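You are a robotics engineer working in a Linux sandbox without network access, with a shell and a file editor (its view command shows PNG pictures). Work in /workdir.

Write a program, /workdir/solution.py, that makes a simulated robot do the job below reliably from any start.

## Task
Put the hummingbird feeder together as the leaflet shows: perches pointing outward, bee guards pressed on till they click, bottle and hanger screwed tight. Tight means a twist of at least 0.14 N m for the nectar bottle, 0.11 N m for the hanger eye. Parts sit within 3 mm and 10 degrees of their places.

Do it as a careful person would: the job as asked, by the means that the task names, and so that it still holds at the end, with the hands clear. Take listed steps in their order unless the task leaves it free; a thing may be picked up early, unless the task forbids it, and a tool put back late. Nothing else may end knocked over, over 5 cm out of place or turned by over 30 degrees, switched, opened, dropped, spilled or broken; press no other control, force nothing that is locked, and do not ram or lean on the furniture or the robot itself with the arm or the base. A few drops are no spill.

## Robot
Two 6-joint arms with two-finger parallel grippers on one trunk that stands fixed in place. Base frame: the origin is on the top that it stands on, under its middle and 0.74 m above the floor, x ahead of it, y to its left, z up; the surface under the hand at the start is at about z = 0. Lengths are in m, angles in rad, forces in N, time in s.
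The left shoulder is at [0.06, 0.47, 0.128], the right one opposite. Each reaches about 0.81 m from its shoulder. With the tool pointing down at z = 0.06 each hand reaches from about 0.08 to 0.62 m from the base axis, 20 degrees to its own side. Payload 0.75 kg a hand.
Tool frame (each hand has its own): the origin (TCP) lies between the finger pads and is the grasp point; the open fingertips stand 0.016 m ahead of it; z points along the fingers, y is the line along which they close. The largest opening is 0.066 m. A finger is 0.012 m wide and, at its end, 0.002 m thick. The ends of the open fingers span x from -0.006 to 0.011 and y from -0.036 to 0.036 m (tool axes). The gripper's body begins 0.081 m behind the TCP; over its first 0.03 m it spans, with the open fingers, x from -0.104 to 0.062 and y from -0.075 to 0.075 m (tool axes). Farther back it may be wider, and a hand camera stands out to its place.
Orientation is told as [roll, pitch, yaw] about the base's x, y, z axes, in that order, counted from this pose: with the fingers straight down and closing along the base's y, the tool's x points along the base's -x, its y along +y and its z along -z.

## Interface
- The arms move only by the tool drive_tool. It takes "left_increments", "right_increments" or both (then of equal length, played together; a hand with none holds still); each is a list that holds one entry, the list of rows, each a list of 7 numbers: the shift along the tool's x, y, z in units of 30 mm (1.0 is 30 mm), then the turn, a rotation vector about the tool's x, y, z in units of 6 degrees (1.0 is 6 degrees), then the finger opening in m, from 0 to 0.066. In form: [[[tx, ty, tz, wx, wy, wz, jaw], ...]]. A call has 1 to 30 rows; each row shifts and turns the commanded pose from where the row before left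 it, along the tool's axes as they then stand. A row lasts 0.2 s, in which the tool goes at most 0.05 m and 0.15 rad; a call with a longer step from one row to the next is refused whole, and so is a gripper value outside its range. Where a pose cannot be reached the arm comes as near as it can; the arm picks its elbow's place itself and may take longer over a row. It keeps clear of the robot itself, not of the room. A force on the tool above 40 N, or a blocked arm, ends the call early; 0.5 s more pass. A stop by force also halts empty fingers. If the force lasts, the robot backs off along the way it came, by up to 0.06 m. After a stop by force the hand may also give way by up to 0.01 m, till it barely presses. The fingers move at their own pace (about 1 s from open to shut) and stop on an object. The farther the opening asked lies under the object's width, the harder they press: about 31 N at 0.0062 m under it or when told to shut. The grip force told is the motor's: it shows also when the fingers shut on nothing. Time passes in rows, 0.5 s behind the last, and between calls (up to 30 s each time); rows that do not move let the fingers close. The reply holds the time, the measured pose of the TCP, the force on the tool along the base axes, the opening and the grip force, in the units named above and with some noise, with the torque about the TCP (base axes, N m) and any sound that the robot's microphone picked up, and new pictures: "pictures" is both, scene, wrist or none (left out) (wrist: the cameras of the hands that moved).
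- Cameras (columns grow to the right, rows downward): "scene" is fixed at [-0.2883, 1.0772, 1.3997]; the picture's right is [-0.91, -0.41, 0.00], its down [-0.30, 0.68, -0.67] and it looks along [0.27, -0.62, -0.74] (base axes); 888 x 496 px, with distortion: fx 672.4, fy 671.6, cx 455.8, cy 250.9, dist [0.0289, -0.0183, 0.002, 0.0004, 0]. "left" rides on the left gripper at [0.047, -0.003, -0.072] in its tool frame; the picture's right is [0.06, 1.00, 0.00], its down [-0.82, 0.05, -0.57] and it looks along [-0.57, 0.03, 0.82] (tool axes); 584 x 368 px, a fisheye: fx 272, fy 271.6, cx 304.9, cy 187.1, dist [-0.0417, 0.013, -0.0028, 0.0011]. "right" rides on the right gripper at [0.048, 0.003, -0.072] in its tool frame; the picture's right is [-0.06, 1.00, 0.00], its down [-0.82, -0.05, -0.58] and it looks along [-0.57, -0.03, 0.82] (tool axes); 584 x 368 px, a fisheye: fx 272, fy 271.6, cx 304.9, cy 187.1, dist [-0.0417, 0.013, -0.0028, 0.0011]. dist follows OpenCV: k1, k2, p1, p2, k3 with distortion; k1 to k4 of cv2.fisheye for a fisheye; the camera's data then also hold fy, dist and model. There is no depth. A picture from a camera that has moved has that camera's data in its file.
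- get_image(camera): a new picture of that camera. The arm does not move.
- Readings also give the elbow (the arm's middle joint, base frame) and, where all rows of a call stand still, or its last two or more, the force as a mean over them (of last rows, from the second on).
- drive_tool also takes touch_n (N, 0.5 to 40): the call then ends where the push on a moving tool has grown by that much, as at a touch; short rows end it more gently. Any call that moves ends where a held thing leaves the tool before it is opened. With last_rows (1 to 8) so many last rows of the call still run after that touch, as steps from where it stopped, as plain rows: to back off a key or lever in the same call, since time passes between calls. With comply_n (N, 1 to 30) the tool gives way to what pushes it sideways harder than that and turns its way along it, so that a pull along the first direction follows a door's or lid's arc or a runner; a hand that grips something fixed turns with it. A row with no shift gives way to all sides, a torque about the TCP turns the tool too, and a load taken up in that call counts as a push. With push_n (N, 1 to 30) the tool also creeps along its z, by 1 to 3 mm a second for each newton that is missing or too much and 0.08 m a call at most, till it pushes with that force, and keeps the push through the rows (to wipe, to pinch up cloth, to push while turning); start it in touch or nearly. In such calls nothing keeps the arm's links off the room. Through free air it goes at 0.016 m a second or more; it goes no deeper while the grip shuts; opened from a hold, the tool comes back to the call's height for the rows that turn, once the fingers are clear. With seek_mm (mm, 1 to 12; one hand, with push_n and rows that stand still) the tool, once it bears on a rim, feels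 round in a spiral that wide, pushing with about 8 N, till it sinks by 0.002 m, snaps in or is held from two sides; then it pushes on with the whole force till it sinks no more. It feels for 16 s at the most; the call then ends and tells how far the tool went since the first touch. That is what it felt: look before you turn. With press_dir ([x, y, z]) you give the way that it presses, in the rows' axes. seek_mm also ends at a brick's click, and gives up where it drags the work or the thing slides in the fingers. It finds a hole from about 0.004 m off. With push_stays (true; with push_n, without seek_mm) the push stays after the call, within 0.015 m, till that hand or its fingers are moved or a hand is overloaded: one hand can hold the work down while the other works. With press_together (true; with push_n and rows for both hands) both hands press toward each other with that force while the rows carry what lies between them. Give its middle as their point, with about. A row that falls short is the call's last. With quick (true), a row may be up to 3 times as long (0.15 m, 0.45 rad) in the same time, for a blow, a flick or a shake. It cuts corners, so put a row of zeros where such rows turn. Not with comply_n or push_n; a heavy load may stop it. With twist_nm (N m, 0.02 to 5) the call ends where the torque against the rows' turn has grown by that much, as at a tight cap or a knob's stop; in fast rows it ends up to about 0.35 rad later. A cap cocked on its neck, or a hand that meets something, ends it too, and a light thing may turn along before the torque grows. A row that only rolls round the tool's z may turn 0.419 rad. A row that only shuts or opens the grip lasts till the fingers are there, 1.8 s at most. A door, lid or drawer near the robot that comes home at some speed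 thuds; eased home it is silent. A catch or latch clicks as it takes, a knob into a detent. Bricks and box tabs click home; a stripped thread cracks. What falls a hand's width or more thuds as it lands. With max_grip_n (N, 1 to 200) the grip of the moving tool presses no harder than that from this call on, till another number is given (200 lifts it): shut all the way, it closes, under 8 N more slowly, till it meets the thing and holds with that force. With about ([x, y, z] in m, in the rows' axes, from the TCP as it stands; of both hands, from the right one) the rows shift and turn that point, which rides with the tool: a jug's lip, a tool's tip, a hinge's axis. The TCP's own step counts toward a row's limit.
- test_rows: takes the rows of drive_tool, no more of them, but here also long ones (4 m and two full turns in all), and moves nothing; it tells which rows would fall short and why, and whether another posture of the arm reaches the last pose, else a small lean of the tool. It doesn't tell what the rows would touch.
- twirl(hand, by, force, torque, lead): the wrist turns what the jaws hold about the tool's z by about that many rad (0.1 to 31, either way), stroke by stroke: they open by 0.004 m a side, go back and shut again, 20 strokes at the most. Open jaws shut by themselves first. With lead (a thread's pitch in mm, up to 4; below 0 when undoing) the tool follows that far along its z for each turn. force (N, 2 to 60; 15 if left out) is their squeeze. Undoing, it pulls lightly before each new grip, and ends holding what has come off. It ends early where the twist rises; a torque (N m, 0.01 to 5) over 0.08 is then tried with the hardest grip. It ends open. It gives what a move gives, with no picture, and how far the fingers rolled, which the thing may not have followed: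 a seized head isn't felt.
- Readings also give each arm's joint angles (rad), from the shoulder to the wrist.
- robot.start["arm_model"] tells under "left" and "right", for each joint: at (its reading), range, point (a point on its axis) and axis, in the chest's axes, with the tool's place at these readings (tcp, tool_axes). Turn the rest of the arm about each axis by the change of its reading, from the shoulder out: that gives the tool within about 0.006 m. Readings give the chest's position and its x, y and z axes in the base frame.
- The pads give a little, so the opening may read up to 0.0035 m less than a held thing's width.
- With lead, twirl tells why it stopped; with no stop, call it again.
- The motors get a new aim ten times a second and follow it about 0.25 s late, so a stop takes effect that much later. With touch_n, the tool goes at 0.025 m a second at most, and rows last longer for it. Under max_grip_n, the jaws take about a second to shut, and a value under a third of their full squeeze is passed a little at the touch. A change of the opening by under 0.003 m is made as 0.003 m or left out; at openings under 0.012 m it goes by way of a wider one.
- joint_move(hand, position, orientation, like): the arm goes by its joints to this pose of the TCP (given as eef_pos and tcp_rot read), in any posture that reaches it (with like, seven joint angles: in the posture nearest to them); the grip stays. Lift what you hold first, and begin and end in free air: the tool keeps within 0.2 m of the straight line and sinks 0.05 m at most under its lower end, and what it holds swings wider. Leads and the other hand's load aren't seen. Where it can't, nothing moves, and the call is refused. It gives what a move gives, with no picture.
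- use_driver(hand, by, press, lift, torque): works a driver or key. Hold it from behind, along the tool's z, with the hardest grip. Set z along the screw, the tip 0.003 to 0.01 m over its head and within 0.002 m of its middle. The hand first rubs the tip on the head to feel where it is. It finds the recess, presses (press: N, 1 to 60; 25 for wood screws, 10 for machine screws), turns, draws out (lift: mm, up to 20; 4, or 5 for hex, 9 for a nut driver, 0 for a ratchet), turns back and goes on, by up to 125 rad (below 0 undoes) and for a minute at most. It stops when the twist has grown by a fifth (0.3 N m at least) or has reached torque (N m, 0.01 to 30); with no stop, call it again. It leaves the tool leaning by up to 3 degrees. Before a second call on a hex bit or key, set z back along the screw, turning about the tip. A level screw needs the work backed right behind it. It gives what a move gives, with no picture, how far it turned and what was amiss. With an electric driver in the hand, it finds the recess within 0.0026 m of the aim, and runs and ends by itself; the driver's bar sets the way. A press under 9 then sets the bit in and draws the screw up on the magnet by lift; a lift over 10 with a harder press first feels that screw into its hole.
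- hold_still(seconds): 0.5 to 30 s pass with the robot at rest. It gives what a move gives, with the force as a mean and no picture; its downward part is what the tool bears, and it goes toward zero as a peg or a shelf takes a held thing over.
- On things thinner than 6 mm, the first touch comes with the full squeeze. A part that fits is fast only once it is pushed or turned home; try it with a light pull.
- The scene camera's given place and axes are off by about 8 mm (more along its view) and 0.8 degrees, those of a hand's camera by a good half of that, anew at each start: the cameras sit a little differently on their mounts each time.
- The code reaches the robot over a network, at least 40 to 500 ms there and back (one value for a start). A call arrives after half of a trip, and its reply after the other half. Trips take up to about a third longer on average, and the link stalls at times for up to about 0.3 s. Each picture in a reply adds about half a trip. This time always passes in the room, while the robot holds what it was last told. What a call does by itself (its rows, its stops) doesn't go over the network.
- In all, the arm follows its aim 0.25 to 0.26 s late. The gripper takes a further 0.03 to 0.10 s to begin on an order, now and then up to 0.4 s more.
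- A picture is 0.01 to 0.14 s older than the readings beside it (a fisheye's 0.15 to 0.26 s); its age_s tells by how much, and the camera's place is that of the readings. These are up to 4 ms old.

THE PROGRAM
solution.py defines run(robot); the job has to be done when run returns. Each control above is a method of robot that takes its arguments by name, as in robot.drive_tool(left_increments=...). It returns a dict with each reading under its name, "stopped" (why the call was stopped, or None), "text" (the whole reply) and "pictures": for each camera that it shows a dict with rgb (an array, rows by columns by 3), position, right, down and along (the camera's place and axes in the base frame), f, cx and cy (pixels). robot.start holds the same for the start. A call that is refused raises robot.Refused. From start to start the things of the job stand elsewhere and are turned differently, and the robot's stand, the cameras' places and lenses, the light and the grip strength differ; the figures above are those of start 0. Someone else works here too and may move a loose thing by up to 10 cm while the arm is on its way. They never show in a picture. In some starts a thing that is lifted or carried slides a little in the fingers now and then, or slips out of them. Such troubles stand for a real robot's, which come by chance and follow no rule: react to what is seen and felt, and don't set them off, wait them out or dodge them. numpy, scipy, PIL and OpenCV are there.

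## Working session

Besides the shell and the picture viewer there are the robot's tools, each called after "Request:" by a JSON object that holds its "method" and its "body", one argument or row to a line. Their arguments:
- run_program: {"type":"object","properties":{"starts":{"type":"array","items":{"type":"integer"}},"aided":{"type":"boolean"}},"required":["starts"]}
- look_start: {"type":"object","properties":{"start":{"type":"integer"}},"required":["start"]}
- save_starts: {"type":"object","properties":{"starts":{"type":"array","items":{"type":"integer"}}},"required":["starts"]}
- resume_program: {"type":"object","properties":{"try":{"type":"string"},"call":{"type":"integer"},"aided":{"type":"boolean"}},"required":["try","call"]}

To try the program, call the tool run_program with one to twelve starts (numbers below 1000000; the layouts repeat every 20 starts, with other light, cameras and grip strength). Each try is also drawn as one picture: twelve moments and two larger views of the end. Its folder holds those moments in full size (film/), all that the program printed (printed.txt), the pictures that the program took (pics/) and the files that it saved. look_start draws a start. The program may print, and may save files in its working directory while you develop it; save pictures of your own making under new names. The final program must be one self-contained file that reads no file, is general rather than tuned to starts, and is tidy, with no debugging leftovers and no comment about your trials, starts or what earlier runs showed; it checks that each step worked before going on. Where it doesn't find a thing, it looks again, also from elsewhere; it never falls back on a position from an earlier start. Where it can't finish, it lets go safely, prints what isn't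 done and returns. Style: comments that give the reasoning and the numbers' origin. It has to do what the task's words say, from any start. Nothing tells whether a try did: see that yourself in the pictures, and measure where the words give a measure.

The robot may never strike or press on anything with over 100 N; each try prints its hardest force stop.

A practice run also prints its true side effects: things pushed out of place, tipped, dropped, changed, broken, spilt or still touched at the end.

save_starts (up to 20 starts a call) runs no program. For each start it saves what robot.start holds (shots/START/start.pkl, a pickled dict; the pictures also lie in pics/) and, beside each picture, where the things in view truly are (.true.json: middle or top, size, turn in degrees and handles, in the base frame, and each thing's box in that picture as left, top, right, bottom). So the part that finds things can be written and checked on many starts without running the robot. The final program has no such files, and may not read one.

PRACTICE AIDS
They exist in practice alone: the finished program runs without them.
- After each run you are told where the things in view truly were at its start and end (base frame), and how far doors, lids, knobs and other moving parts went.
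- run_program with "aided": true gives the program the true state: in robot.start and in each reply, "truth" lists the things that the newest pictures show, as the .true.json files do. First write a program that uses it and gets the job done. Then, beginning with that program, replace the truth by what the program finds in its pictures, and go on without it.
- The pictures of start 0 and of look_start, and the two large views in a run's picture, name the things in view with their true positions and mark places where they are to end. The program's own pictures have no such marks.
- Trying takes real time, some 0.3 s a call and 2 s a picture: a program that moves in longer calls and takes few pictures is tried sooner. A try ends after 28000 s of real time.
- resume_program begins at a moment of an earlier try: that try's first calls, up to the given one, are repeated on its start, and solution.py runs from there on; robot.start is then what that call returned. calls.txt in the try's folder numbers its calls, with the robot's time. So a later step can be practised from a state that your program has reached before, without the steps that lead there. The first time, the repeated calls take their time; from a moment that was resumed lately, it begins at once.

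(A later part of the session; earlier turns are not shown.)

```bash
cd /workdir; ls -R runs/002_start0 | head -60; head -70 runs/002_start0/printed.txt | cut -c1-220; head -5 runs/002_start0/calls.txt
```

```text
runs/002_start0:
calls.txt
film
film.png
log.pkl
pics
printed.txt
solution.py

runs/002_start0/film:
00_0s.png
01_5s.png
02_5s.png
03_11s.png
04_17s.png
05_22s.png
06_22s.png
07_28s.png
08_33s.png
09_40s.png
10_40s.png
11_44s.png

runs/002_start0/pics:
000_left.json
000_left.png
000_right.json
000_right.png
000_scene.json
000_scene.png
045_left.json
045_left.png
046_left.json
046_left.png
048_left.json
048_left.png
049_left.json
049_left.png
050_left.json
050_left.png
051_left.json
051_left.png
/workdir/runs/002_start0 ['.link', 'solution.py', 'printed.txt', 'pics'] 3.13.15 (main, Aug  5 2026, 12:25:43) [GCC 15.3.0]
['Refused', 'start']
start t 0.0 [0.3475, 0.0556, 0.2168] [0.021, 0.014, -0.009] F [-0.8, 1.7, -0.2] [-0.01, -0.02, -0.02] op 0.0659 0.1 [0.963, 0.6, 0.0, 0.721, 0.002, 1.847, 0.955] None
zero t 0.8 [0.3478, 0.0555, 0.2168] [0.019, 0.012, -0.009] F [1.9, -2.1, 1.7] [0.02, 0.1, -0.03] op 0.0659 0.0 [0.963, 0.6, 0.0, 0.721, 0.0, 1.845, 0.955] None
zero t 1.8 [0.3478, 0.0555, 0.2168] [0.019, 0.012, -0.009] F [2.0, -3.4, 1.3] [0.01, 0.1, -0.03] op 0.0659 0.0 [0.963, 0.6, 0.0, 0.721, 0.0, 1.845, 0.955] None
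zero t 2.7 [0.3478, 0.0555, 0.2168] [0.019, 0.012, -0.009] F [1.5, -2.6, 1.5] [0.05, 0.1, -0.01] op 0.0659 0.1 [0.963, 0.6, 0.0, 0.721, 0.0, 1.845, 0.955] None
time_s: 2.7
left_eef_pos: [0.3478, 0.0555, 0.2168]
left_tcp_rot: [0.019, 0.012, -0.009]
left_wrist_force: [1.5, -2.6, 1.5]
left_mean force: [1.48, -2.23, 1.62]
left_wrist_torque: [0.05, 0.1, -0.01]
left_opening: 0.0659
left_grip_force: 0.1
left_joint angles: [0.963, 0.6, 0.0, 0.721, 0.0, 1.845, 0.955]
left_elbow: [0.1849, 0.29, 0.3419]
right_eef_pos: [0.2804, -0.2162, 0.2885]
right_tcp_rot: [-0.016, 0.015, 0.004]
right_wrist_force: [-0.9, -0.5, -0.4]
right_mean force: [0.14, 0.15, 0.12]
right_wrist_torque: [-0.01, -0.02, -0.02]
right_opening: 0.0659
right_grip_force: 0.1
right_joint angles: [0.855, -0.045, 0.0, 1.422, 0.002, 1.787, 0.852]
right_elbow: [0.09, -0.4351, 0.43]
left joints allow a turn about the tool's z of: [4.014, -2.094]
chest position: [0.0001, 0.0, 0.1281]
chest axes: [[1.0, 0.0, 0.0], [0.0, 1.0, 0.0], [0.0, 0.0, 1.0]]
dict_keys(['stopped', 'text', 'time_s', 'left_eef_pos', 'left_tcp_rot', 'left_wrist_force', 'left_mean force', 'left_wrist_torque', 'left_opening', 'left_grip_force', 'left_joint angles', 'left_elbow', 'right_eef_pos', '
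+1mm t 3.6 [0.3478, 0.0555, 0.2168] [0.019, 0.012, -0.009] F [0.5, 0.7, 0.3] [-0.06, 0.07, -0.03] op 0.0659 0.1 [0.963, 0.6, 0.0, 0.721, 0.0, 1.845, 0.955] None
+1mm t 4.5 [0.3472, 0.0559, 0.2193] [0.019, 0.012, -0.009] F [-8.2, 11.1, -6.2] [-0.08, 0.02, 0.0] op 0.0659 0.1 [0.963, 0.6, 0.0, 0.71, 0.0, 1.855, 0.955] None
+1mm t 5.4 [0.3476, 0.0554, 0.219] [0.019, 0.012, -0.009] F [-8.2, 11.6, -6.0] [-0.11, -0.01, 0.03] op 0.0659 0.1 [0.963, 0.604, 0.0, 0.705, 0.0, 1.855, 0.955] None
+1mm t 6.3 [0.3476, 0.0554, 0.219] [0.019, 0.012, -0.009] F [-5.8, 8.0, -3.4] [0.03, 0.09, 0.06] op 0.0659 0.1 [0.965, 0.604, 0.0, 0.705, 0.0, 1.855, 0.955] None
+1mm t 7.3 [0.3487, 0.0548, 0.2187] [0.019, 0.012, -0.009] F [-8.9, 11.7, -6.9] [-0.1, -0.02, 0.04] op 0.0659 0.0 [0.963, 0.611, 0.0, 0.695, 0.0, 1.859, 0.953] None
+1mm t 8.2 [0.3497, 0.0551, 0.2192] [0.019, 0.012, -0.009] F [-9.1, 12.0, -6.4] [-0.08, 0.02, 0.02] op 0.0659 0.1 [0.962, 0.613, 0.0, 0.688, 0.0, 1.864, 0.951] None
-1mm t 9.2 [0.3501, 0.055, 0.219] [0.018, 0.012, -0.008] F [-1.5, 3.3, -0.7] [0.01, 0.14, 0.06] op 0.0659 0.2 [0.962, 0.613, 0.0, 0.689, 0.0, 1.861, 0.951] None
-1mm t 10.1 [0.3503, 0.0544, 0.2184] [0.016, 0.011, -0.008] F [4.2, -5.9, 4.3] [0.03, 0.06, -0.02] op 0.0659 0.1 [0.962, 0.613, 0.0, 0.691, 0.0, 1.857, 0.951] None
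-1mm t 11.1 [0.3504, 0.0546, 0.2169] [0.018, 0.011, -0.008] F [5.2, -5.9, 4.1] [0.02, 0.1, -0.04] op 0.0659 0.0 [0.962, 0.613, 0.0, 0.696, 0.0, 1.854, 0.951] None
-1mm t 12.0 [0.3497, 0.055, 0.2147] [0.023, 0.016, -0.008] F [6.8, -9.1, 4.2] [0.04, 0.14, -0.04] op 0.0659 0.1 [0.962, 0.613, 0.0, 0.707, 0.0, 1.85, 0.951] None
-1mm t 12.9 [0.3497, 0.055, 0.2147] [0.023, 0.016, -0.008] F [6.2, -9.4, 4.9] [0.05, 0.11, -0.04] op 0.0659 0.0 [0.962, 0.613, 0.0, 0.707, 0.0, 1.85, 0.951] None
-1mm t 13.8 [0.3497, 0.0552, 0.2107] [0.026, 0.018, -0.009] F [8.7, -12.1, 4.9] [0.04, 0.07, -0.07] op 0.0659 0.0 [0.962, 0.613, 0.0, 0.721, 0.0, 1.843, 0.951] None
-1mm t 14.7 [0.3487, 0.0548, 0.2096] [0.03, 0.019, -0.009] F [9.0, -12.7, 4.6] [0.01, 0.1, -0.11] op 0.0659 0.0 [0.963, 0.611, 0.0, 0.724, 0.0, 1.841, 0.953] None
-1mm t 15.6 [0.3477, 0.0547, 0.2094] [0.03, 0.019, -0.009] F [9.5, -13.5, 5.2] [0.0, 0.11, -0.12] op 0.0659 0.1 [0.965, 0.609, 0.0, 0.73, 0.0, 1.84, 0.955] None
+1mm y t 16.5 [0.3473, 0.0552, 0.2095] [0.03, 0.019, -0.009] F [11.0, -13.2, 5.7] [0.04, 0.09, -0.03] op 0.0659 0.0 [0.965, 0.604, 0.0, 0.74, 0.0, 1.834, 0.955] None
+1mm y t 17.5 [0.3465, 0.0562, 0.2095] [0.03, 0.019, -0.009] F [9.3, -12.5, 5.5] [0.04, 0.08, -0.06] op 0.0659 0.1 [0.965, 0.597, 0.0, 0.75, 0.0, 1.829, 0.955] None
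+1mm y t 18.4 [0.3462, 0.0569, 0.2102] [0.03, 0.019, -0.009] F [9.1, -13.3, 4.8] [0.02, 0.06, -0.03] op 0.0659 0.0 [0.965, 0.593, 0.0, 0.754, 0.0, 1.829, 0.955] None
+1mm y t 19.3 [0.3462, 0.0569, 0.2102] [0.03, 0.019, -0.009] F [9.7, -13.9, 5.5] [-0.04, 0.07, -0.05] op 0.0659 0.1 [0.965, 0.593, 0.0, 0.756, 0.0, 1.829, 0.955] None
+1mm y t 20.2 [0.3456, 0.0578, 0.2101] [0.03, 0.021, -0.009] F [8.9, -13.0, 4.7] [0.05, 0.1, 0.03] op 0.0659 0.1 [0.965, 0.586, 0.0, 0.766, 0.0, 1.826, 0.955] None
+1mm y t 21.1 [0.3449, 0.0584, 0.2098] [0.03, 0.021, -0.009] F [8.7, -13.5, 4.7] [0.05, 0.1, 0.0] op 0.0659 0.0 [0.965, 0.583, 0.0, 0.775, 0.0, 1.822, 0.955] None
+1mm z t 22.0 [0.3451, 0.0581, 0.2092] [0.03, 0.019, -0.009] F [8.4, -12.9, 4.1] [0.03, 0.13, 0.07] op 0.0659 0.1 [0.965, 0.583, 0.0, 0.777, 0.0, 1.819, 0.955] None
+1mm z t 23.0 [0.3449, 0.0586, 0.208] [0.03, 0.019, -0.009] F [9.1, -12.6, 4.1] [0.03, 0.08, 0.01] op 0.0659 0.3 [0.965, 0.578, 0.0, 0.791, 0.0, 1.81, 0.955] None
+1mm z t 23.9 [0.3446, 0.0592, 0.2073] [0.03, 0.019, -0.011] F [8.9, -13.4, 4.9] [0.0, 0.09, 0.03] op 0.0659 0.0 [0.965, 0.572, 0.0, 0.801, 0.0, 1.805, 0.955] None
+1mm z t 24.8 [0.3446, 0.0591, 0.2069] [0.028, 0.019, -0.011] F [8.2, -12.4, 5.4] [0.03, 0.11, 0.01] op 0.0659 0.0 [0.965, 0.572, 0.0, 0.803, 0.0, 1.801, 0.955] None
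+1mm z t 25.7 [0.3448, 0.0591, 0.2054] [0.03, 0.019, -0.011] F [8.8, -12.8, 4.6] [0.05, 0.11, 0.0] op 0.0659 0.1 [0.965, 0.572, 0.0, 0.808, 0.0, 1.798, 0.955] None
+1mm z t 26.6 [0.3447, 0.0592, 0.2044] [0.03, 0.019, -0.011] F [8.5, -12.8, 4.1] [0.0, 0.1, -0.03] op 0.0659 0.0 [0.965, 0.571, 0.0, 0.812, 0.0, 1.794, 0.955] None
-1mm z t 27.6 [0.3447, 0.0592, 0.2044] [0.03, 0.019, -0.011] F [8.3, -13.3, 4.0] [0.01, 0.12, -0.01] op 0.0659 0.1 [0.965, 0.571, 0.0, 0.812, 0.0, 1.794, 0.955] None
-1mm z t 28.5 [0.3445, 0.0595, 0.2044] [0.032, 0.021, -0.01] F [5.1, -7.6, 0.4] [-0.05, 0.03, -0.03] op 0.0659 0.2 [0.965, 0.571, 0.0, 0.812, 0.0, 1.796, 0.955] None
-1mm z t 29.4 [0.3437, 0.0604, 0.2047] [0.036, 0.024, -0.008] F [1.2, -2.8, -1.2] [-0.09, 0.0, 0.0] op 0.0659 0.0 [0.965, 0.571, 0.0, 0.812, 0.0, 1.803, 0.955] None
-1mm z t 30.3 [0.3437, 0.0604, 0.2047] [0.036, 0.024, -0.008] F [2.1, -2.6, -2.8] [-0.09, 0.0, 0.0] op 0.0659 0.0 [0.965, 0.571, 0.0, 0.812, 0.0, 1.803, 0.955] None
-1mm z t 31.2 [0.3437, 0.0605, 0.2069] [0.035, 0.024, -0.009] F [-1.1, 2.3, -4.0] [-0.09, 0.02, 0.01] op 0.0659 0.1 [0.965, 0.572, 0.0, 0.803, 0.0, 1.81, 0.955] None
-1mm z t 32.1 [0.3439, 0.0604, 0.2101] [0.031, 0.021, -0.009] F [-3.3, 5.1, -4.7] [-0.08, 0.0, -0.03] op 0.0659 0.0 [0.965, 0.572, 0.0, 0.791, 0.0, 1.817, 0.955] None
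-1mm z t 33.0 [0.3434, 0.0609, 0.2119] [0.031, 0.021, -0.009] F [-3.0, 4.1, -4.3] [-0.08, 0.0, -0.01] op 0.0659 0.1 [0.965, 0.572, 0.0, 0.785, 0.0, 1.824, 0.955] None
-1mm z t 34.0 [0.3433, 0.0609, 0.2121] [0.031, 0.021, -0.009] F [-3.7, 3.7, -4.4] [-0.09, 0.03, -0.01] op 0.0659 0.0 [0.965, 0.572, 0.0, 0.784, 0.0, 1.824, 0.955] None
 t 36.3 [0.2999, -0.4468, 0.249] [0.007, 0.005, 0.002] F [5.1, 1.3, 3.9] [-0.06, 0.09, -0.09] op 0.0659 0.0 [0.091, -0.384, 0.0, 1.888, 0.009, 1.644, 0.089] None
[0.54 0.06 0.22] t 37.6 [0.4224, 0.061, 0.2257] [-0.003, -0.136, 0.0] F [-4.8, 4.3, -1.6] [-0.07, 0.02, 0.06] op 0.0659 0.2 [0.883, 0.833, 0.0, 0.26, -0.112, 1.958, 0.836] None
[0.5  0.06 0.16] t 39.6 [0.5026, 0.0613, 0.162] [-0.002, -0.349, -0.002] F [-1.1, 0.3, 1.6] [-0.04, 0.06, 0.02] op 0.0659 0.1 [0.829, 0.82, 0.0, 0.548, -0.253, 1.534, 0.805] None
[ 0.54 -0.04  0.22] t 40.7 [0.5062, 0.0542, 0.1622] [0.005, -0.344, 0.002] F [-3.0, 3.5, -0.2] [-0.12, 0.02, 0.02] op 0.0659 0.1 [0.834, 0.97, 0.0, 0.253, -0.257, 1.684, 0.777] None
[ 0.5  -0.04  0.16] t 41.7 [0.5057, 0.054, 0.1621] [0.007, -0.342, 0.0] F [-2.7, 4.8, 0.3] [-0.09, -0.03, 0.04] op 0.0659 0.0 [0.834, 0.97, 0.0, 0.253, -0.258, 1.684, 0.777] None
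[ 0.54 -0.13  0.22] t 42.8 [0.5044, 0.0531, 0.1598] [0.011, -0.339, 0.0] F [-2.6, 4.0, 0.6] [-0.12, 0.01, 0.07] op 0.0659 0.1 [0.836, 0.981, 0.0, 0.243, -0.258, 1.691, 0.777] None
[ 0.5  -0.13  0.16] t 43.8 [0.5041, 0.0521, 0.1604] [0.007, -0.342, 0.0] F [-1.9, 2.9, 0.4] [-0.06, -0.08, 0.08] op 0.0659 0.0 [0.838, 0.988, 0.0, 0.223, -0.258, 1.698, 0.775] None
1 0.8 s drive_tool
2 1.8 s drive_tool
3 2.7 s drive_tool
4 3.6 s drive_tool
5 4.5 s drive_tool
```

```bash
cd /workdir; python3 -c "
import cv2,numpy as np
a=[cv2.resize(cv2.imread(f'runs/002_start0/pics/{n}_left.png')[::-1,::-1],None,fx=1.5,fy=1.5,interpolation=cv2.INTER_CUBIC) for n in ('045','046')]
cv2.imwrite('pics/a.png',np.hstack(a))
a=cv2.imread('shots/14/pics/000_scene.png')[50:340,590:888]
b=cv2.imread('shots/7/pics/000_scene.png')[60:340,580:888]
cv2.imwrite('pics/b.png',np.hstack([cv2.resize(a,(900,870),interpolation=cv2.INTER_CUBIC),cv2.resize(b,(900,870),interpolation=cv2.INTER_CUBIC)]))
"
```

```text
(no output)
```

View /workdir/pics/a.png

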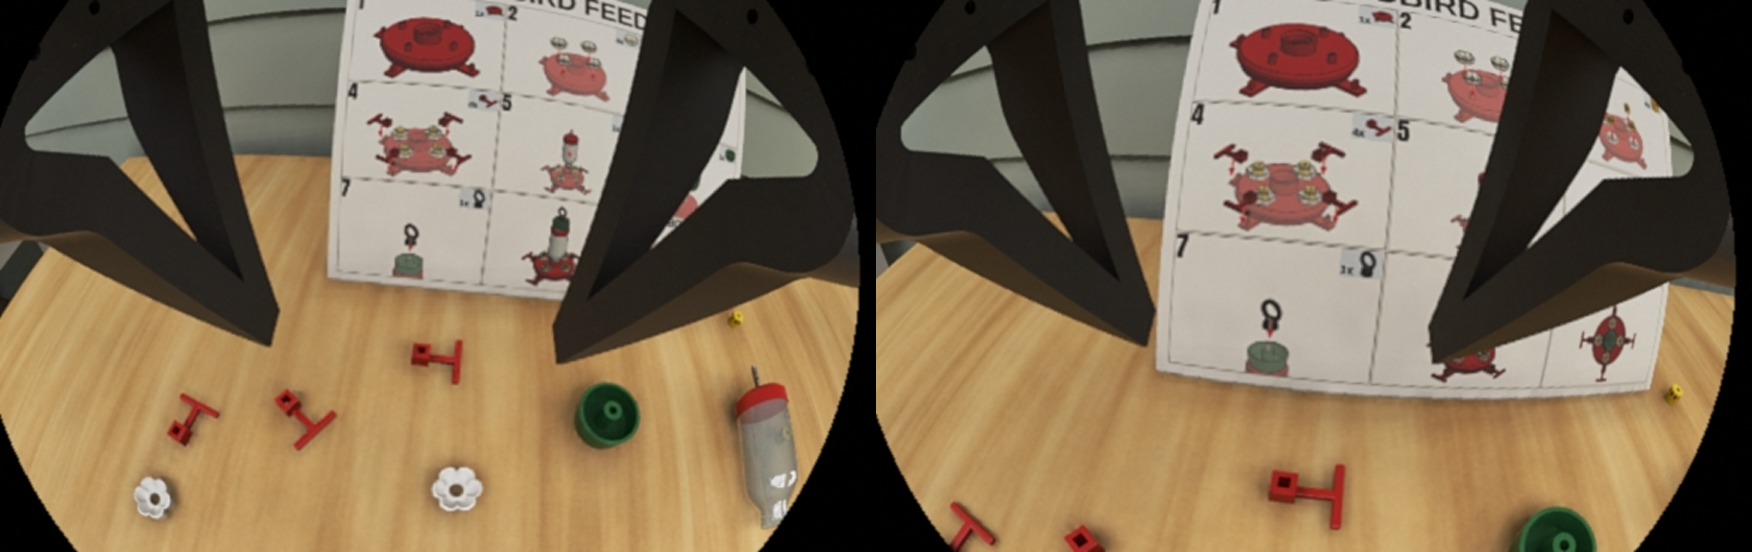

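```bash
cd /workdir && cat > dev/kin.py <<'EOF'
import numpy as np, pickle, os, sys, time
from scipy.spatial.transform import Rotation as Rot
R0=np.diag([-1.,1.,-1.])
def rpy2R(r): return Rot.from_euler('xyz',r).as_matrix()@R0
def R2rpy(R): return Rot.from_matrix(R@R0).as_euler('xyz')
def Rx(a): c,s=np.cos(a),np.sin(a); return np.array([[1,0,0],[0,c,-s],[0,s,c]])
def Ry(a): c,s=np.cos(a),np.sin(a); return np.array([[c,0,s],[0,1,0],[-s,0,c]])
def Rz(a): c,s=np.cos(a),np.sin(a); return np.array([[c,-s,0],[s,c,0],[0,0,1]])
def ori(yaw=0,pitch=0,roll=0): return rpy2R(np.radians([roll,pitch,yaw]))
SG={'left':-1,'right':1}
L1=np.hypot(0.3,0.06);A1=np.arctan2(0.06,0.3);L2=0.3;L3=0.19968
def shoulder(h): return np.array([0.06,-0.47*SG[h],0.1281])
def fk(h,q):
    s=SG[h]
    R=Rz(s*q[0])@Ry(q[1]); p=shoulder(h)+R@np.array([0.06,0,0.3])
    R=R@Ry(q[2]); p=p+R@np.array([0,0,L2])
    R=R@Rz(s*q[3])@Ry(q[4])@Rz(s*q[5])
    return p+R[:,2]*L3,R
def ik(h,p,R):
    s=SG[h]; w=p-R[:,2]*L3-shoulder(h)
    q0=np.arctan2(w[1],w[0]); r=np.hypot(w[0],w[1]); d=np.linalg.norm(w)
    c=(d*d-L1*L1-L2*L2)/(2*L1*L2)
    if abs(c)>1: return None
    e=np.arccos(c)
    q1=np.arctan2(r,w[2])-np.arctan2(L2*np.sin(e),L1+L2*c)-A1
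    q2=e+A1
    M=(Rz(q0)@Ry(q1+q2)).T@R
    q4=np.arccos(np.clip(M[2,2],-1,1)); q3=np.arctan2(M[1,2],M[0,2]); q5=np.arctan2(M[2,1],-M[2,0])
    return np.array([s*q0,q1,q2,s*q3,q4,s*q5])
def q6(r,h): a=r[h+'_joint angles']; return np.array(a[:2]+a[3:])
EOF
python3 -c "
exec(open('dev/kin.py').read())
np.set_printoptions(precision=5,suppress=True)
for i in range(0,20,4):
    s=pickle.load(open(f'shots/{i}/start.pkl','rb'))
    for h in SG:
        m=s['arm_model'][h]; a=m['at']; q=np.array(a[:2]+a[3:])
        p,R=fk(h,q)
        print(h,p-np.array(m['tcp'])-[0,0,0.1281],Rot.from_matrix(R.T@np.array(m['tool_axes']).T).as_rotvec(), p-s[h+'_eef_pos'], ik(h,np.array(s[h+'_eef_pos']),rpy2R(s[h+'_tcp_rot']))-q)
        c=s['pictures'][h]; P=np.array(s[h+'_eef_pos']);R=rpy2R(s[h+'_tcp_rot'])
        print('     cam',R.T@(c['position']-P),R.T@c['right'],R.T@c['down'],R.T@c['along'],c['cx'],c['cy'],c['fy'],c['dist'])
"
```

```text
left [ 0.0001  -0.00033 -0.0002 ] [-0.00001 -0.00073 -0.00083] [-0.0001  -0.00023 -0.0002 ] [ 0.00024 -0.00061  0.00039 -0.00177  0.00015 -0.00019]
     cam [ 0.04777 -0.00302 -0.07162] [ 0.06089  0.99822 -0.00029] [-0.81743  0.04969 -0.57388] [-0.57286  0.03517  0.81888] 304.9 187.1 271.6 [-0.0417  0.013  -0.0028  0.0011]
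right [0.00023 0.00031 0.0001 ] [ 0.00001 -0.0007   0.00064] [0.00023 0.00031 0.0001 ] [ 0.00059 -0.00164  0.00224 -0.00117 -0.00101 -0.00024]
     cam [ 0.04705  0.00185 -0.07064] [-0.06061  0.99817 -0.00168] [-0.81711 -0.0506  -0.57428] [-0.57325 -0.03345  0.81873] 304.9 187.1 271.6 [-0.0417  0.013  -0.0028  0.0011]
left [0.00038 0.00003 0.00006] [ 0.00009 -0.0008  -0.0007 ] [0.00038 0.00013 0.00006] [ 0.00073 -0.0019   0.00235 -0.00058 -0.00136  0.00115]
     cam [ 0.04747 -0.00261 -0.07151] [ 0.06073  0.99822 -0.00065] [-0.8159   0.04915 -0.57601] [-0.57491  0.03558  0.81742] 304.9 187.1 271.6 [-0.0417  0.013  -0.0028  0.0011]
right [0.00025 0.00025 0.00026] [ 0.0001  -0.00068  0.00076] [0.00035 0.00025 0.00026] [-0.00051 -0.0014   0.00206  0.00039 -0.00046  0.00119]
     cam [ 0.04683  0.00191 -0.07038] [-0.05823  0.99837 -0.00152] [-0.81553 -0.04842 -0.57671] [-0.5758  -0.03241  0.81692] 304.9 187.1 271.6 [-0.0417  0.013  -0.0028  0.0011]
left [ 0.00023 -0.00033 -0.00001] [-0.00004 -0.00076 -0.00082] [ 0.00033 -0.00023 -0.00001] [ 0.00036 -0.00158  0.00212 -0.00019 -0.00086  0.00065]
     cam [ 0.04738 -0.00322 -0.07141] [0.06112 0.99813 0.00122] [-0.81632  0.05061 -0.57531] [-0.57426  0.03402  0.81794] 304.9 187.1 271.6 [-0.0417  0.013  -0.0028  0.0011]
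right [ 0.00027  0.00025 -0.00006] [-0.00001 -0.0007   0.00082] [0.00037 0.00025 0.00024] [-0.00001 -0.00216  0.00377  0.00032 -0.00244  0.00003]
     cam [ 0.04686  0.00206 -0.07061] [-0.06001  0.99815  0.00225] [-0.81651 -0.04782 -0.57544] [-0.57428 -0.03635  0.81783] 304.9 187.1 271.6 [-0.0417  0.013  -0.0028  0.0011]
left [ 0.00016 -0.0003   0.00002] [-0.00016 -0.00071 -0.0008 ] [ 0.00026 -0.0002   0.00012] [ 0.00038 -0.00123  0.00213 -0.00043 -0.00098  0.00143]
     cam [ 0.04739 -0.00285 -0.07161] [ 0.05627  0.99842 -0.00144] [-0.81508  0.04507 -0.57765] [-0.57663  0.03371  0.81635] 304.9 187.1 271.6 [-0.0417  0.013  -0.0028  0.0011]
right [ 0.00023  0.00034 -0.00004] [ 0.00013 -0.00067  0.00063] [0.00013 0.00024 0.00006] [ 0.00045 -0.00225  0.0034  -0.00099 -0.00259 -0.00012]
     cam [ 0.04692  0.00207 -0.07059] [-0.064    0.99803 -0.00103] [-0.81549 -0.05286 -0.57643] [-0.5753  -0.03597  0.81709] 304.9 187.1 271.6 [-0.0417  0.013  -0.0028  0.0011]
left [ 0.0002  -0.00027 -0.00021] [-0.00005 -0.00072 -0.00058] [ 0.0003  -0.00027 -0.00021] [ 0.00059 -0.00297  0.00455 -0.00107 -0.00201  0.00097]
     cam [ 0.04738 -0.00312 -0.07183] [0.05906 0.99829 0.00199] [-0.81698  0.04935 -0.57448] [-0.57357  0.03226  0.81851] 304.9 187.1 271.6 [-0.0417  0.013  -0.0028  0.0011]
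right [0.00024 0.0003  0.00009] [ 0.      -0.00076  0.00073] [0.00034 0.0005  0.00029] [-0.00053 -0.00166  0.00285 -0.00006 -0.00074  0.0011 ]
     cam [ 0.04682  0.00219 -0.07049] [-0.05951  0.99821  0.00127] [-0.81626 -0.04799 -0.5759 ] [-0.57481 -0.03528  0.81759] 304.9 187.1 271.6 [-0.0417  0.013  -0.0028  0.0011]
```

```bash
cd /workdir && cat > dev/x1.py <<'EOF'
CAM_P=np.array([0.047,0,-0.071]); CAM_Z=np.array([-0.574,0,0.819])
class X:
    def __init__(s,robot):
        s.r=robot; s.last=robot.start; s.log=[]; s.n=0
        s.jaw={h:0.066 for h in SG}
        s.cmd={h:s.pose(h) for h in SG}
    def pose(s,h): return np.array(s.last[h+'_eef_pos']),rpy2R(s.last[h+'_tcp_rot'])
    def rows(s,h,poses,jaw):
        p,R=s.cmd[h]; out=[]
        for p1,R1 in poses:
            out.append([float(v) for v in list(R.T@(p1-p)/0.03)+list(Rot.from_matrix(R.T@R1).as_rotvec()/np.radians(6))+[jaw]])
            p,R=p1,R1
        s.cmd[h]=(p,R)
        return out
    def call(s,name,**k):
        s.last=getattr(s.r,name)(**k); s.log.append((name,k,{a:b for a,b in s.last.items() if a!='pictures'},{h:s.cmd[h] for h in SG})); return s.last
    def play(s,h,poses,jaw=None,**k):
        if jaw is not None: s.jaw[h]=jaw
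        for i in range(0,len(poses),30):
            r=s.call('drive_tool',**{h+'_increments':[s.rows(h,poses[i:i+30],s.jaw[h])]},**k)
            if r['stopped'] or 'out of reach' in r['text']:
                print('STOP',r['stopped'],[l for l in r['text'].split('\n') if 'reach' in l]); s.cmd[h]=s.pose(h); break
        return r
    def line(s,h,p1,R1=None,jaw=None,step=0.025,ang=0.12,hold=0,**k):
        p0,Ra=s.cmd[h]; p1=np.array(p1,float); R1=Ra if R1 is None else R1
        rv=Rot.from_matrix(Ra.T@R1).as_rotvec()
        n=max(1,int(np.ceil(max(np.linalg.norm(p1-p0)/step,np.linalg.norm(rv)/ang))))
        poses=[(p0+(p1-p0)*t,Ra@Rot.from_rotvec(rv*t).as_matrix()) for t in np.arange(1,n+1)/n]
        return s.play(h,poses+[poses[-1]]*hold,jaw,**k)
    def jmove(s,h,p1,R1,jaw=None,hold=0,**k):
        qa=ik(h,*s.cmd[h]); qb=ik(h,np.array(p1,float),R1)
        if qb is None or abs(qb[5])>3.0 or qb[4]>2.19 or abs(qb[3])>2: print('no ik',qb); return None
        for n in range(1,200):
            poses=[fk(h,qa+(qb-qa)*t) for t in np.arange(0,n+1)/n]
            if all(np.linalg.norm(a[0]-b[0])<0.03 and Rot.from_matrix(a[1].T@b[1]).magnitude()<0.14 for a,b in zip(poses,poses[1:])): break
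        return s.play(h,poses[1:]+[poses[-1]]*hold,jaw,**k)
    def snap(s,h,tag):
        r=s.call('get_image',camera=h)
        pickle.dump(r,open(f'snap_{s.n:03d}_{tag}.pkl','wb')); s.n+=1
        return r
    def view(s,h,tgt,yaw,pitch,dist,tag,zs=0.16):
        R=ori(yaw,-pitch); p=np.array(tgt)-dist*R@CAM_Z-R@CAM_P
        q=ik(h,p,R)
        if q is None or abs(q[5])>3.0 or q[4]>2.19 or q[2]<0.35 or abs(q[3])>2: print('skip',tag); return
        c=s.cmd[h][0]
        s.line(h,[c[0],c[1],max(c[2],zs)])
        if s.jmove(h,[p[0],p[1],max(p[2],zs)],R) is None: return
        s.line(h,p,R,hold=2); s.show(h,tag+str(p.round(4))); s.snap(h,tag)
    def show(s,h,tag=''):
        l=s.last
        print(tag,'t',l['time_s'],l[h+'_eef_pos'],l[h+'_tcp_rot'],'F',l[h+'_wrist_force'],l[h+'_wrist_torque'],'op',l[h+'_opening'],l[h+'_grip_force'],l['stopped'])
    def save(s): pickle.dump(s.log,open('log.pkl','wb'))
def things(robot):
    T={}
    for t in robot.start['truth']: T.setdefault(t['name'],[]).append(t)
    return T
EOF
cat dev/kin.py dev/x1.py > solution.py; cat >> solution.py <<'EOF'
def run(robot):
    x=X(robot)
    h='left'
    x.jmove(h,[0.25,0.3,0.2],ori())
    for yaw,pitch in ((0,-30),(0,0),(-45,25),(-100,25)):
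        x.view(h,[0.262,0.356,0.005],yaw,pitch,0.125,f'perch_{yaw}_{pitch}',0.1)
    for yaw,pitch in ((-40,-30),(-40,0),(-45,30)):
        x.view(h,[0.364,0.234,0.005],yaw,pitch,0.125,f'flower_{yaw}_{pitch}',0.1)
    x.jmove(h,[0.25,0.4,0.2],ori())
    x.snap(h,'open'); x.line(h,x.cmd[h][0],jaw=0.03);x.show(h); x.snap(h,'half'); x.line(h,x.cmd[h][0],jaw=0.0);x.show(h); x.snap(h,'shut')
    h='right'
    for yaw,pitch,d in ((60,-30,0.19),(60,0,0.17),(60,30,0.17),(105,30,0.17),(15,30,0.17),(-30,0,0.17)):
        x.view(h,[0.195,-0.144,0.03],yaw,pitch,d,f'basin_{yaw}_{pitch}')
    for yaw,pitch,d in ((50,-30,0.125),(50,30,0.125)):
        x.view(h,[0.329,-0.29,0.008],yaw,pitch,d,f'guard_{yaw}_{pitch}')
    for yaw,pitch,d in ((40,0,0.135),(40,25,0.135)):
        x.view(h,[0.484,-0.1,0.012],yaw,pitch,d,f'moat_{yaw}_{pitch}')
    for yaw,pitch,d in ((80,-30,0.17),(0,20,0.2),(80,0,0.17)):
        x.view(h,[0.442,-0.268,0.028],yaw,pitch,d,f'bottle_{yaw}_{pitch}')
    for yaw,pitch,d in ((60,-30,0.13),(130,0,0.13),(0,0,0.13),(-60,0,0.13)):
        x.view(h,[0.116,-0.333,0.008],yaw,pitch,d,f'eye_{yaw}_{pitch}',0.1)
    x.save()
EOF
```

```text
(no output)
```

Request:
{"method": "run_program", "body": {
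  "starts": [0],
  "aided": true
}}

```text
start 0: the program ran to its end; ended at 151 s after 103 calls; force stops 0; side effects: none; picture: runs/003_start0/film.png
truly, at the start (base frame, m): feeder basin middle [0.195, -0.144, 0.023], turned 163.0 degrees; feeder flower middle [0.347, -0.071, 0.005], turned -111.0 degrees; feeder perch middle [0.436, 0.228, 0.007], turned -11.0 degrees; feeder flower middle [0.364, 0.234, 0.005], turned -50.0 degrees; feeder perch middle [0.262, 0.356, 0.007], turned -40.0 degrees; feeder flower middle [0.209, 0.175, 0.005], turned 164.0 degrees; feeder perch middle [0.465, 0.137, 0.007], turned -123.0 degrees; feeder flower middle [0.424, 0.017, 0.005], turned -174.0 degrees; feeder perch middle [0.533, 0.04, 0.007], turned -91.0 degrees; ant moat middle [0.484, -0.1, 0.012], turned 99.0 degrees; bee guard middle [0.452, -0.322, 0.008], turned -113.0 degrees; bee guard middle [0.329, -0.29, 0.008], turned -17.0 degrees; bee guard middle [0.119, -0.281, 0.008], turned -77.0 degrees; bee guard middle [0.601, -0.303, 0.008], turned -107.0 degrees; nectar bottle middle [0.442, -0.268, 0.028], turned -101.0 degrees; hanger eye middle [0.116, -0.333, 0.007], turned 25.0 degrees
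truly, at the end (base frame, m): feeder basin middle [0.195, -0.144, 0.023], turned 163.0 degrees; feeder flower middle [0.347, -0.071, 0.005], turned -111.0 degrees; feeder perch middle [0.436, 0.228, 0.007], turned -11.0 degrees; feeder flower middle [0.364, 0.234, 0.005], turned -50.0 degrees; feeder perch middle [0.262, 0.356, 0.007], turned -40.0 degrees; feeder flower middle [0.209, 0.175, 0.005], turned 164.0 degrees; feeder flower middle [0.424, 0.017, 0.005], turned -174.0 degrees; feeder perch middle [0.533, 0.04, 0.007], turned -91.0 degrees; ant moat middle [0.484, -0.1, 0.012], turned 99.0 degrees; bee guard middle [0.452, -0.322, 0.008], turned -113.0 degrees; bee guard middle [0.329, -0.29, 0.008], turned -17.0 degrees; bee guard middle [0.119, -0.281, 0.008], turned -77.0 degrees; bee guard middle [0.601, -0.303, 0.008], turned -107.0 degrees; nectar bottle middle [0.442, -0.268, 0.028], turned -101.0 degrees; hanger eye middle [0.116, -0.333, 0.007], turned 25.0 degrees; bottle drying block middle [0.33, -0.435, 0.011], turned -90.0 degrees
 -0.2095, 0.0675] [-0.003, -0.538, 1.056] F [-1.3, 2.0, 3.4] [-0.11, 0.03, -0.06] op 0.0659 0.1 None
basin_105_30[ 0.2152 -0.2193  0.0638] t 67.7 [0.2157, -0.2167, 0.0669] [-0.014, -0.532, 1.845] F [0.4, 1.3, 3.6] [-0.02, 0.06, 0.0] op 0.0659 0.0 None
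basin_15_30[ 0.1197 -0.1642  0.0638] t 75.2 [0.1216, -0.161, 0.0671] [0.005, -0.532, 0.26] F [-0.8, 0.9, 2.9] [-0.1, -0.02, -0.01] op 0.0659 0.0 None
basin_-30_0[ 0.1512 -0.1187  0.0982] t 80.8 [0.1519, -0.1163, 0.1024] [0.012, -0.007, -0.513] F [0.0, 2.3, 3.0] [-0.1, 0.02, 0.02] op 0.0659 0.1 None
guard_50_-30[ 0.3253 -0.2944  0.0475] t 87.8 [0.3254, -0.2911, 0.0515] [0.009, 0.51, 0.885] F [0.0, 0.8, 2.7] [-0.06, 0.09, 0.07] op 0.0659 0.1 None
guard_50_30[ 0.3051 -0.3184  0.0228] t 94.8 [0.3077, -0.3139, 0.0264] [0.005, -0.541, 0.871] F [1.4, 1.1, 2.6] [0.02, 0.12, 0.07] op 0.0659 0.1 None
moat_40_0[ 0.4606 -0.1196  0.0516] t 102.2 [0.4632, -0.119, 0.0576] [0.005, -0.007, 0.7] F [1.2, 1.4, 3.1] [-0.01, 0.1, 0.07] op 0.0659 0.1 None
moat_40_25[ 0.45   -0.1285  0.035 ] t 108.1 [0.452, -0.1284, 0.0408] [0.005, -0.442, 0.691] F [1.7, 0.3, 3.3] [-0.08, 0.13, 0.03] op 0.0659 0.1 None
bottle_80_-30[ 0.4403 -0.2775  0.1124] t 114.6 [0.4404, -0.2745, 0.1161] [0.0, 0.51, 1.4] F [0.3, 1.1, 3.0] [-0.11, 0.07, 0.06] op 0.0659 0.1 None
bottle_0_20[ 0.3465 -0.268   0.092 ] t 121.1 [0.3488, -0.2675, 0.0952] [0.009, -0.356, -0.003] F [1.7, 0.2, 3.0] [-0.06, 0.14, -0.03] op 0.0659 0.0 None
bottle_80_0[ 0.4332 -0.3178  0.0962] t 127.4 [0.4342, -0.3146, 0.1] [-0.003, -0.009, 1.396] F [0.1, 1.3, 2.3] [-0.11, 0.1, -0.08] op 0.0659 0.1 None
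eye_60_-30[ 0.1129 -0.3384  0.0525] t 133.7 [0.1172, -0.3348, 0.0539] [-0.009, 0.508, 1.033] F [0.9, 1.0, 3.5] [-0.11, 0.0, -0.04] op 0.0659 0.2 None
STOP None ["right hand out of reach, approached as far as the arm can: row 1 (row 1: the arm would meet the robot's body; short by 0.019 m and 0.0 rad)"]
eye_130_0[ 0.1338 -0.3542  0.0435] t 139.0 [0.1347, -0.3527, 0.1013] [-0.012, 0.002, 2.27] F [-0.3, 3.9, 2.5] [-0.11, 0.06, -0.07] op 0.0659 0.1 None
STOP None ["right hand out of reach, approached as far as the arm can: row 1 (row 1: the arm would meet the robot's body; short by 0.015 m and 0.0 rad)"]
eye_0_0[ 0.0884 -0.333   0.0435] t 145.3 [0.0888, -0.3343, 0.0965] [-0.002, -0.004, -0.002] F [1.4, -1.3, 1.8] [-0.07, 0.06, 0.0] op 0.0659 0.1 None
eye_-60_0[ 0.1022 -0.3091  0.0435] t 150.7 [0.1018, -0.3064, 0.0437] [0.002, 0.007, -1.044] F [-1.1, 1.3, 3.3] [-0.1, 0.06, -0.11] op 0.0659 0.1 None
```

```bash
cd /workdir; cat > dev/mont.py <<'EOF'
import cv2,numpy as np,pickle,glob,sys,os
def load(f):
    r=pickle.load(open(f,'rb')); p=list(r['pictures'].values())[0]; return r,p
def mont(ims,cols,out,labels=None):
    H=max(i.shape[0] for i in ims);W=max(i.shape[1] for i in ims)
    t=[]
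    for k,i in enumerate(ims):
        a=np.zeros((H,W,3),np.uint8); a[:i.shape[0],:i.shape[1]]=i
        if labels: cv2.putText(a,str(labels[k]),(3,14),0,0.5,(0,0,255),1,cv2.LINE_AA)
        t.append(a)
    while len(t)%cols: t.append(t[0]*0)
    cv2.imwrite(out,np.vstack([np.hstack(t[i:i+cols]) for i in range(0,len(t),cols)])[:,:,::-1])
def crop(im,c,w,h,s):
    M=np.array([[-s,0,w*s/2+s*c[0]],[0,-s,h*s/2+s*c[1]]],float)
    return cv2.warpAffine(im,M,(int(w*s),int(h*s)),flags=cv2.INTER_CUBIC)
EOF
ls runs/003_start0/*.pkl | xargs -n1 basename | tr '\n' ' '; python3 -c "
exec(open('dev/mont.py').read())
fs=sorted(glob.glob('runs/003_start0/snap*'))
g=[f for f in fs if 'basin' in f]
mont([crop(load(f)[1]['rgb'],(305,180),300,240,2) for f in g],3,'pics/a.png',[os.path.basename(f) for f in g])
g=[f for f in fs if any(k in f for k in('perch','flower','guard','moat','eye'))]
mont([crop(load(f)[1]['rgb'],(305,180),140,130,2.5) for f in g],5,'pics/b.png',[os.path.basename(f) for f in g])
"
```

```text
log.pkl snap_000_perch_0_-30.pkl snap_001_perch_0_0.pkl snap_002_perch_-45_25.pkl snap_003_perch_-100_25.pkl snap_004_flower_-40_-30.pkl snap_005_flower_-40_0.pkl snap_006_flower_-45_30.pkl snap_007_open.pkl snap_008_half.pkl snap_009_shut.pkl snap_010_basin_60_-30.pkl snap_011_basin_60_0.pkl snap_012_basin_60_30.pkl snap_013_basin_105_30.pkl snap_014_basin_15_30.pkl snap_015_basin_-30_0.pkl snap_016_guard_50_-30.pkl snap_017_guard_50_30.pkl snap_018_moat_40_0.pkl snap_019_moat_40_25.pkl snap_020_bottle_80_-30.pkl snap_021_bottle_0_20.pkl snap_022_bottle_80_0.pkl snap_023_eye_60_-30.pkl snap_024_eye_130_0.pkl snap_025_eye_0_0.pkl snap_026_eye_-60_0.pkl 
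```

View /workdir/pics/a.png

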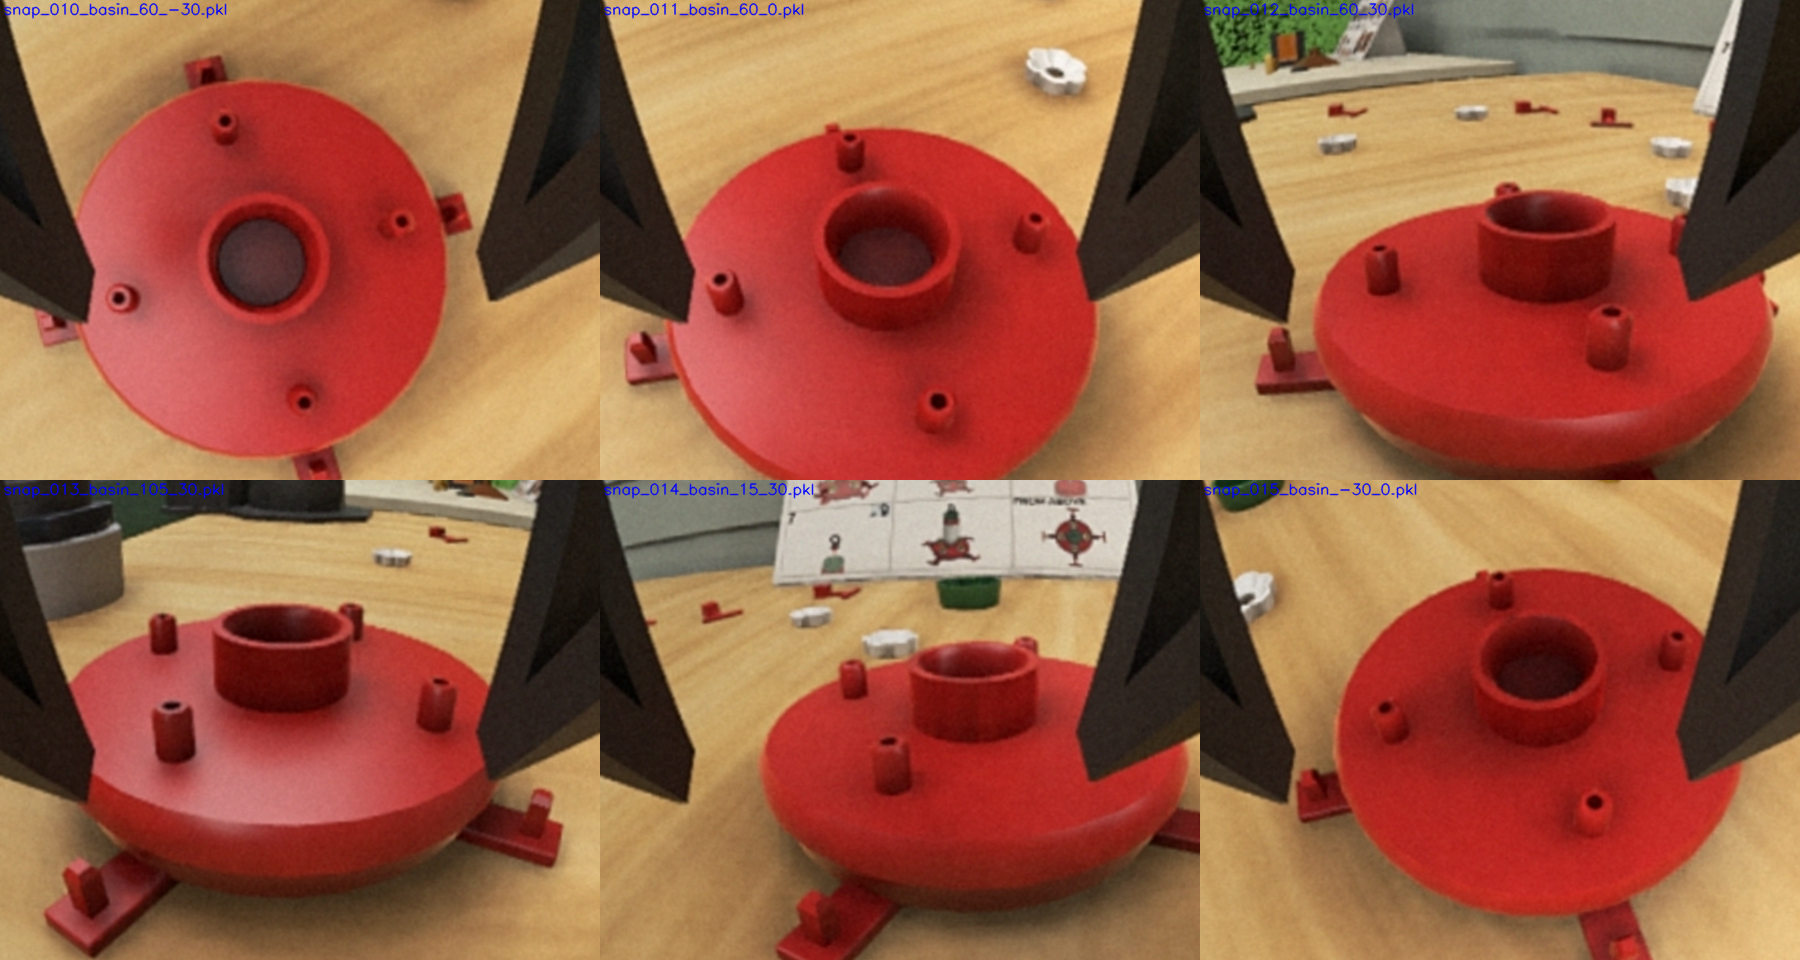

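View /workdir/pics/b.png

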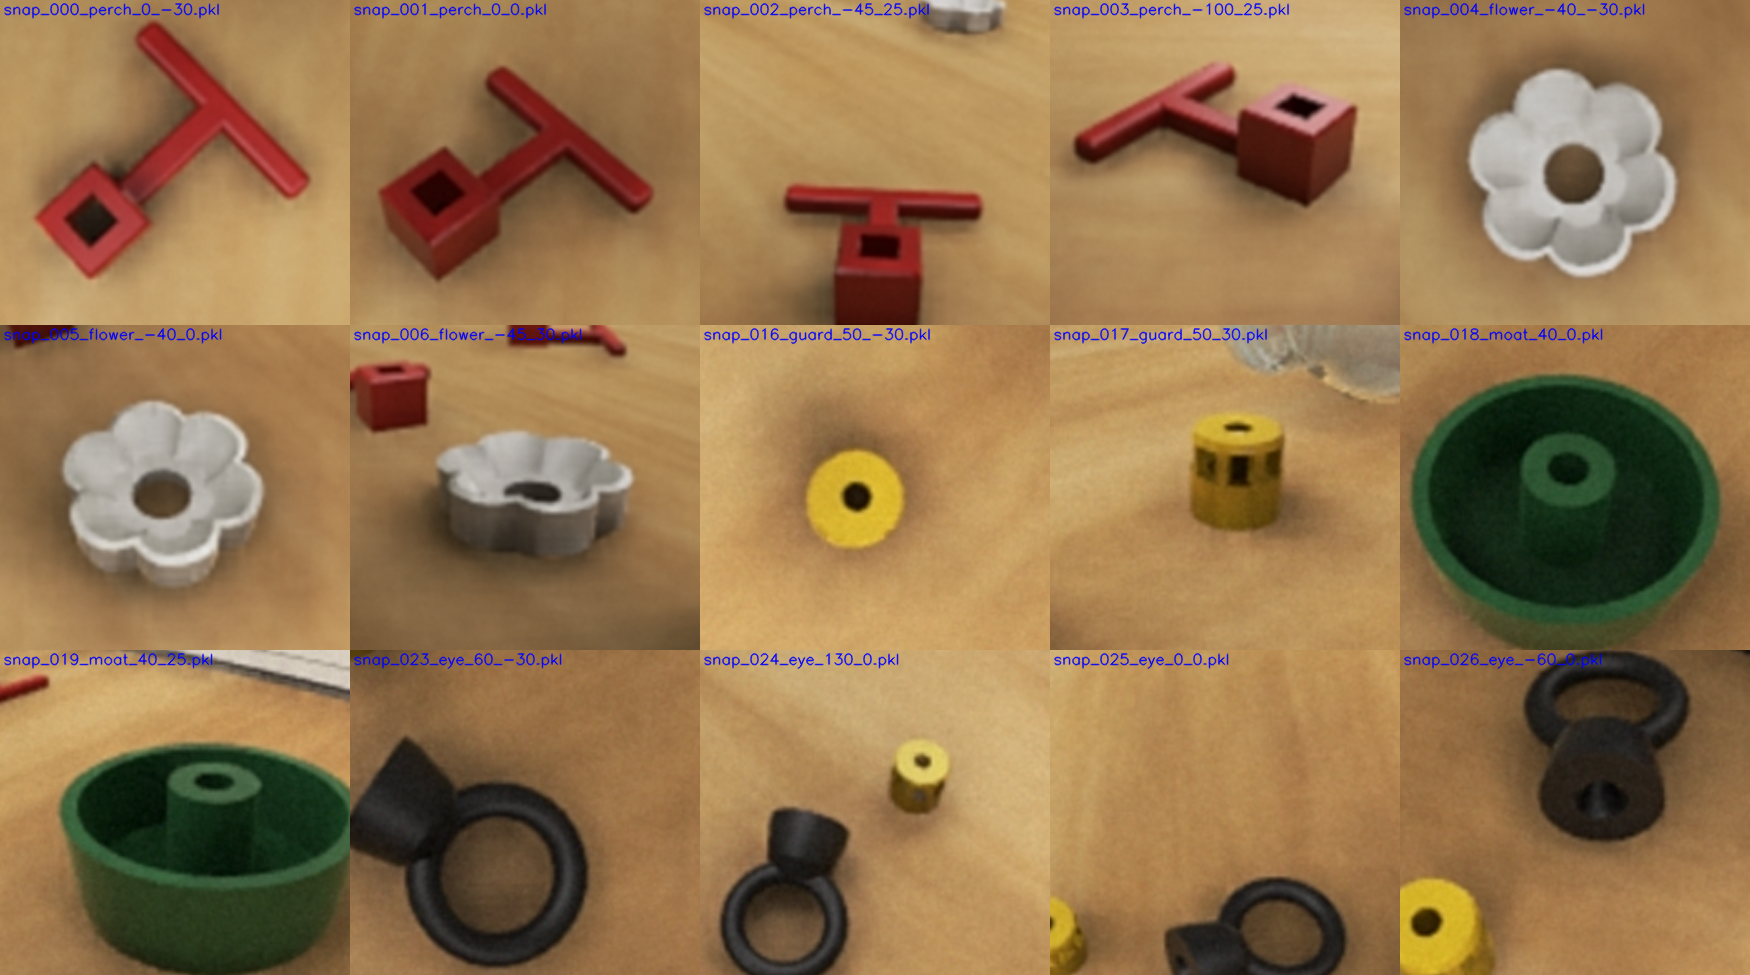

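```bash
cd /workdir; python3 -c "
exec(open('dev/mont.py').read())
fs=sorted(glob.glob('runs/003_start0/snap*'))
g=[f for f in fs if any(k in f for k in('bottle','open','half','shut'))]
mont([load(f)[1]['rgb'][::-1,::-1] for f in g],3,'pics/a.png',[os.path.basename(f) for f in g])
r,p=load(fs[20]); print(r.keys()); print(r['truth'][-1])
"; grep -E '^ t' runs/003_start0/printed.txt
```

```text
dict_keys(['stopped', 'text', 'taken', 'truth', 'pictures'])
{'name': 'hanger eye', 'centre': [0.116, -0.333, 0.007], 'size': [0.033, 0.021, 0.043], 'yaw': 25.0, 'tilt': 100, 'foot_top_z': [-0.007, 0.021]}
 t 45.1 [0.2491, 0.3985, 0.1942] [0.009, 0.019, 0.002] F [-0.2, -1.2, -3.5] [0.03, -0.07, 0.04] op 0.03 0.0 None
 t 46.8 [0.249, 0.3985, 0.1943] [0.01, 0.021, 0.002] F [0.4, -0.9, -3.1] [-0.03, -0.04, -0.01] op 0.0 23.8 None
```

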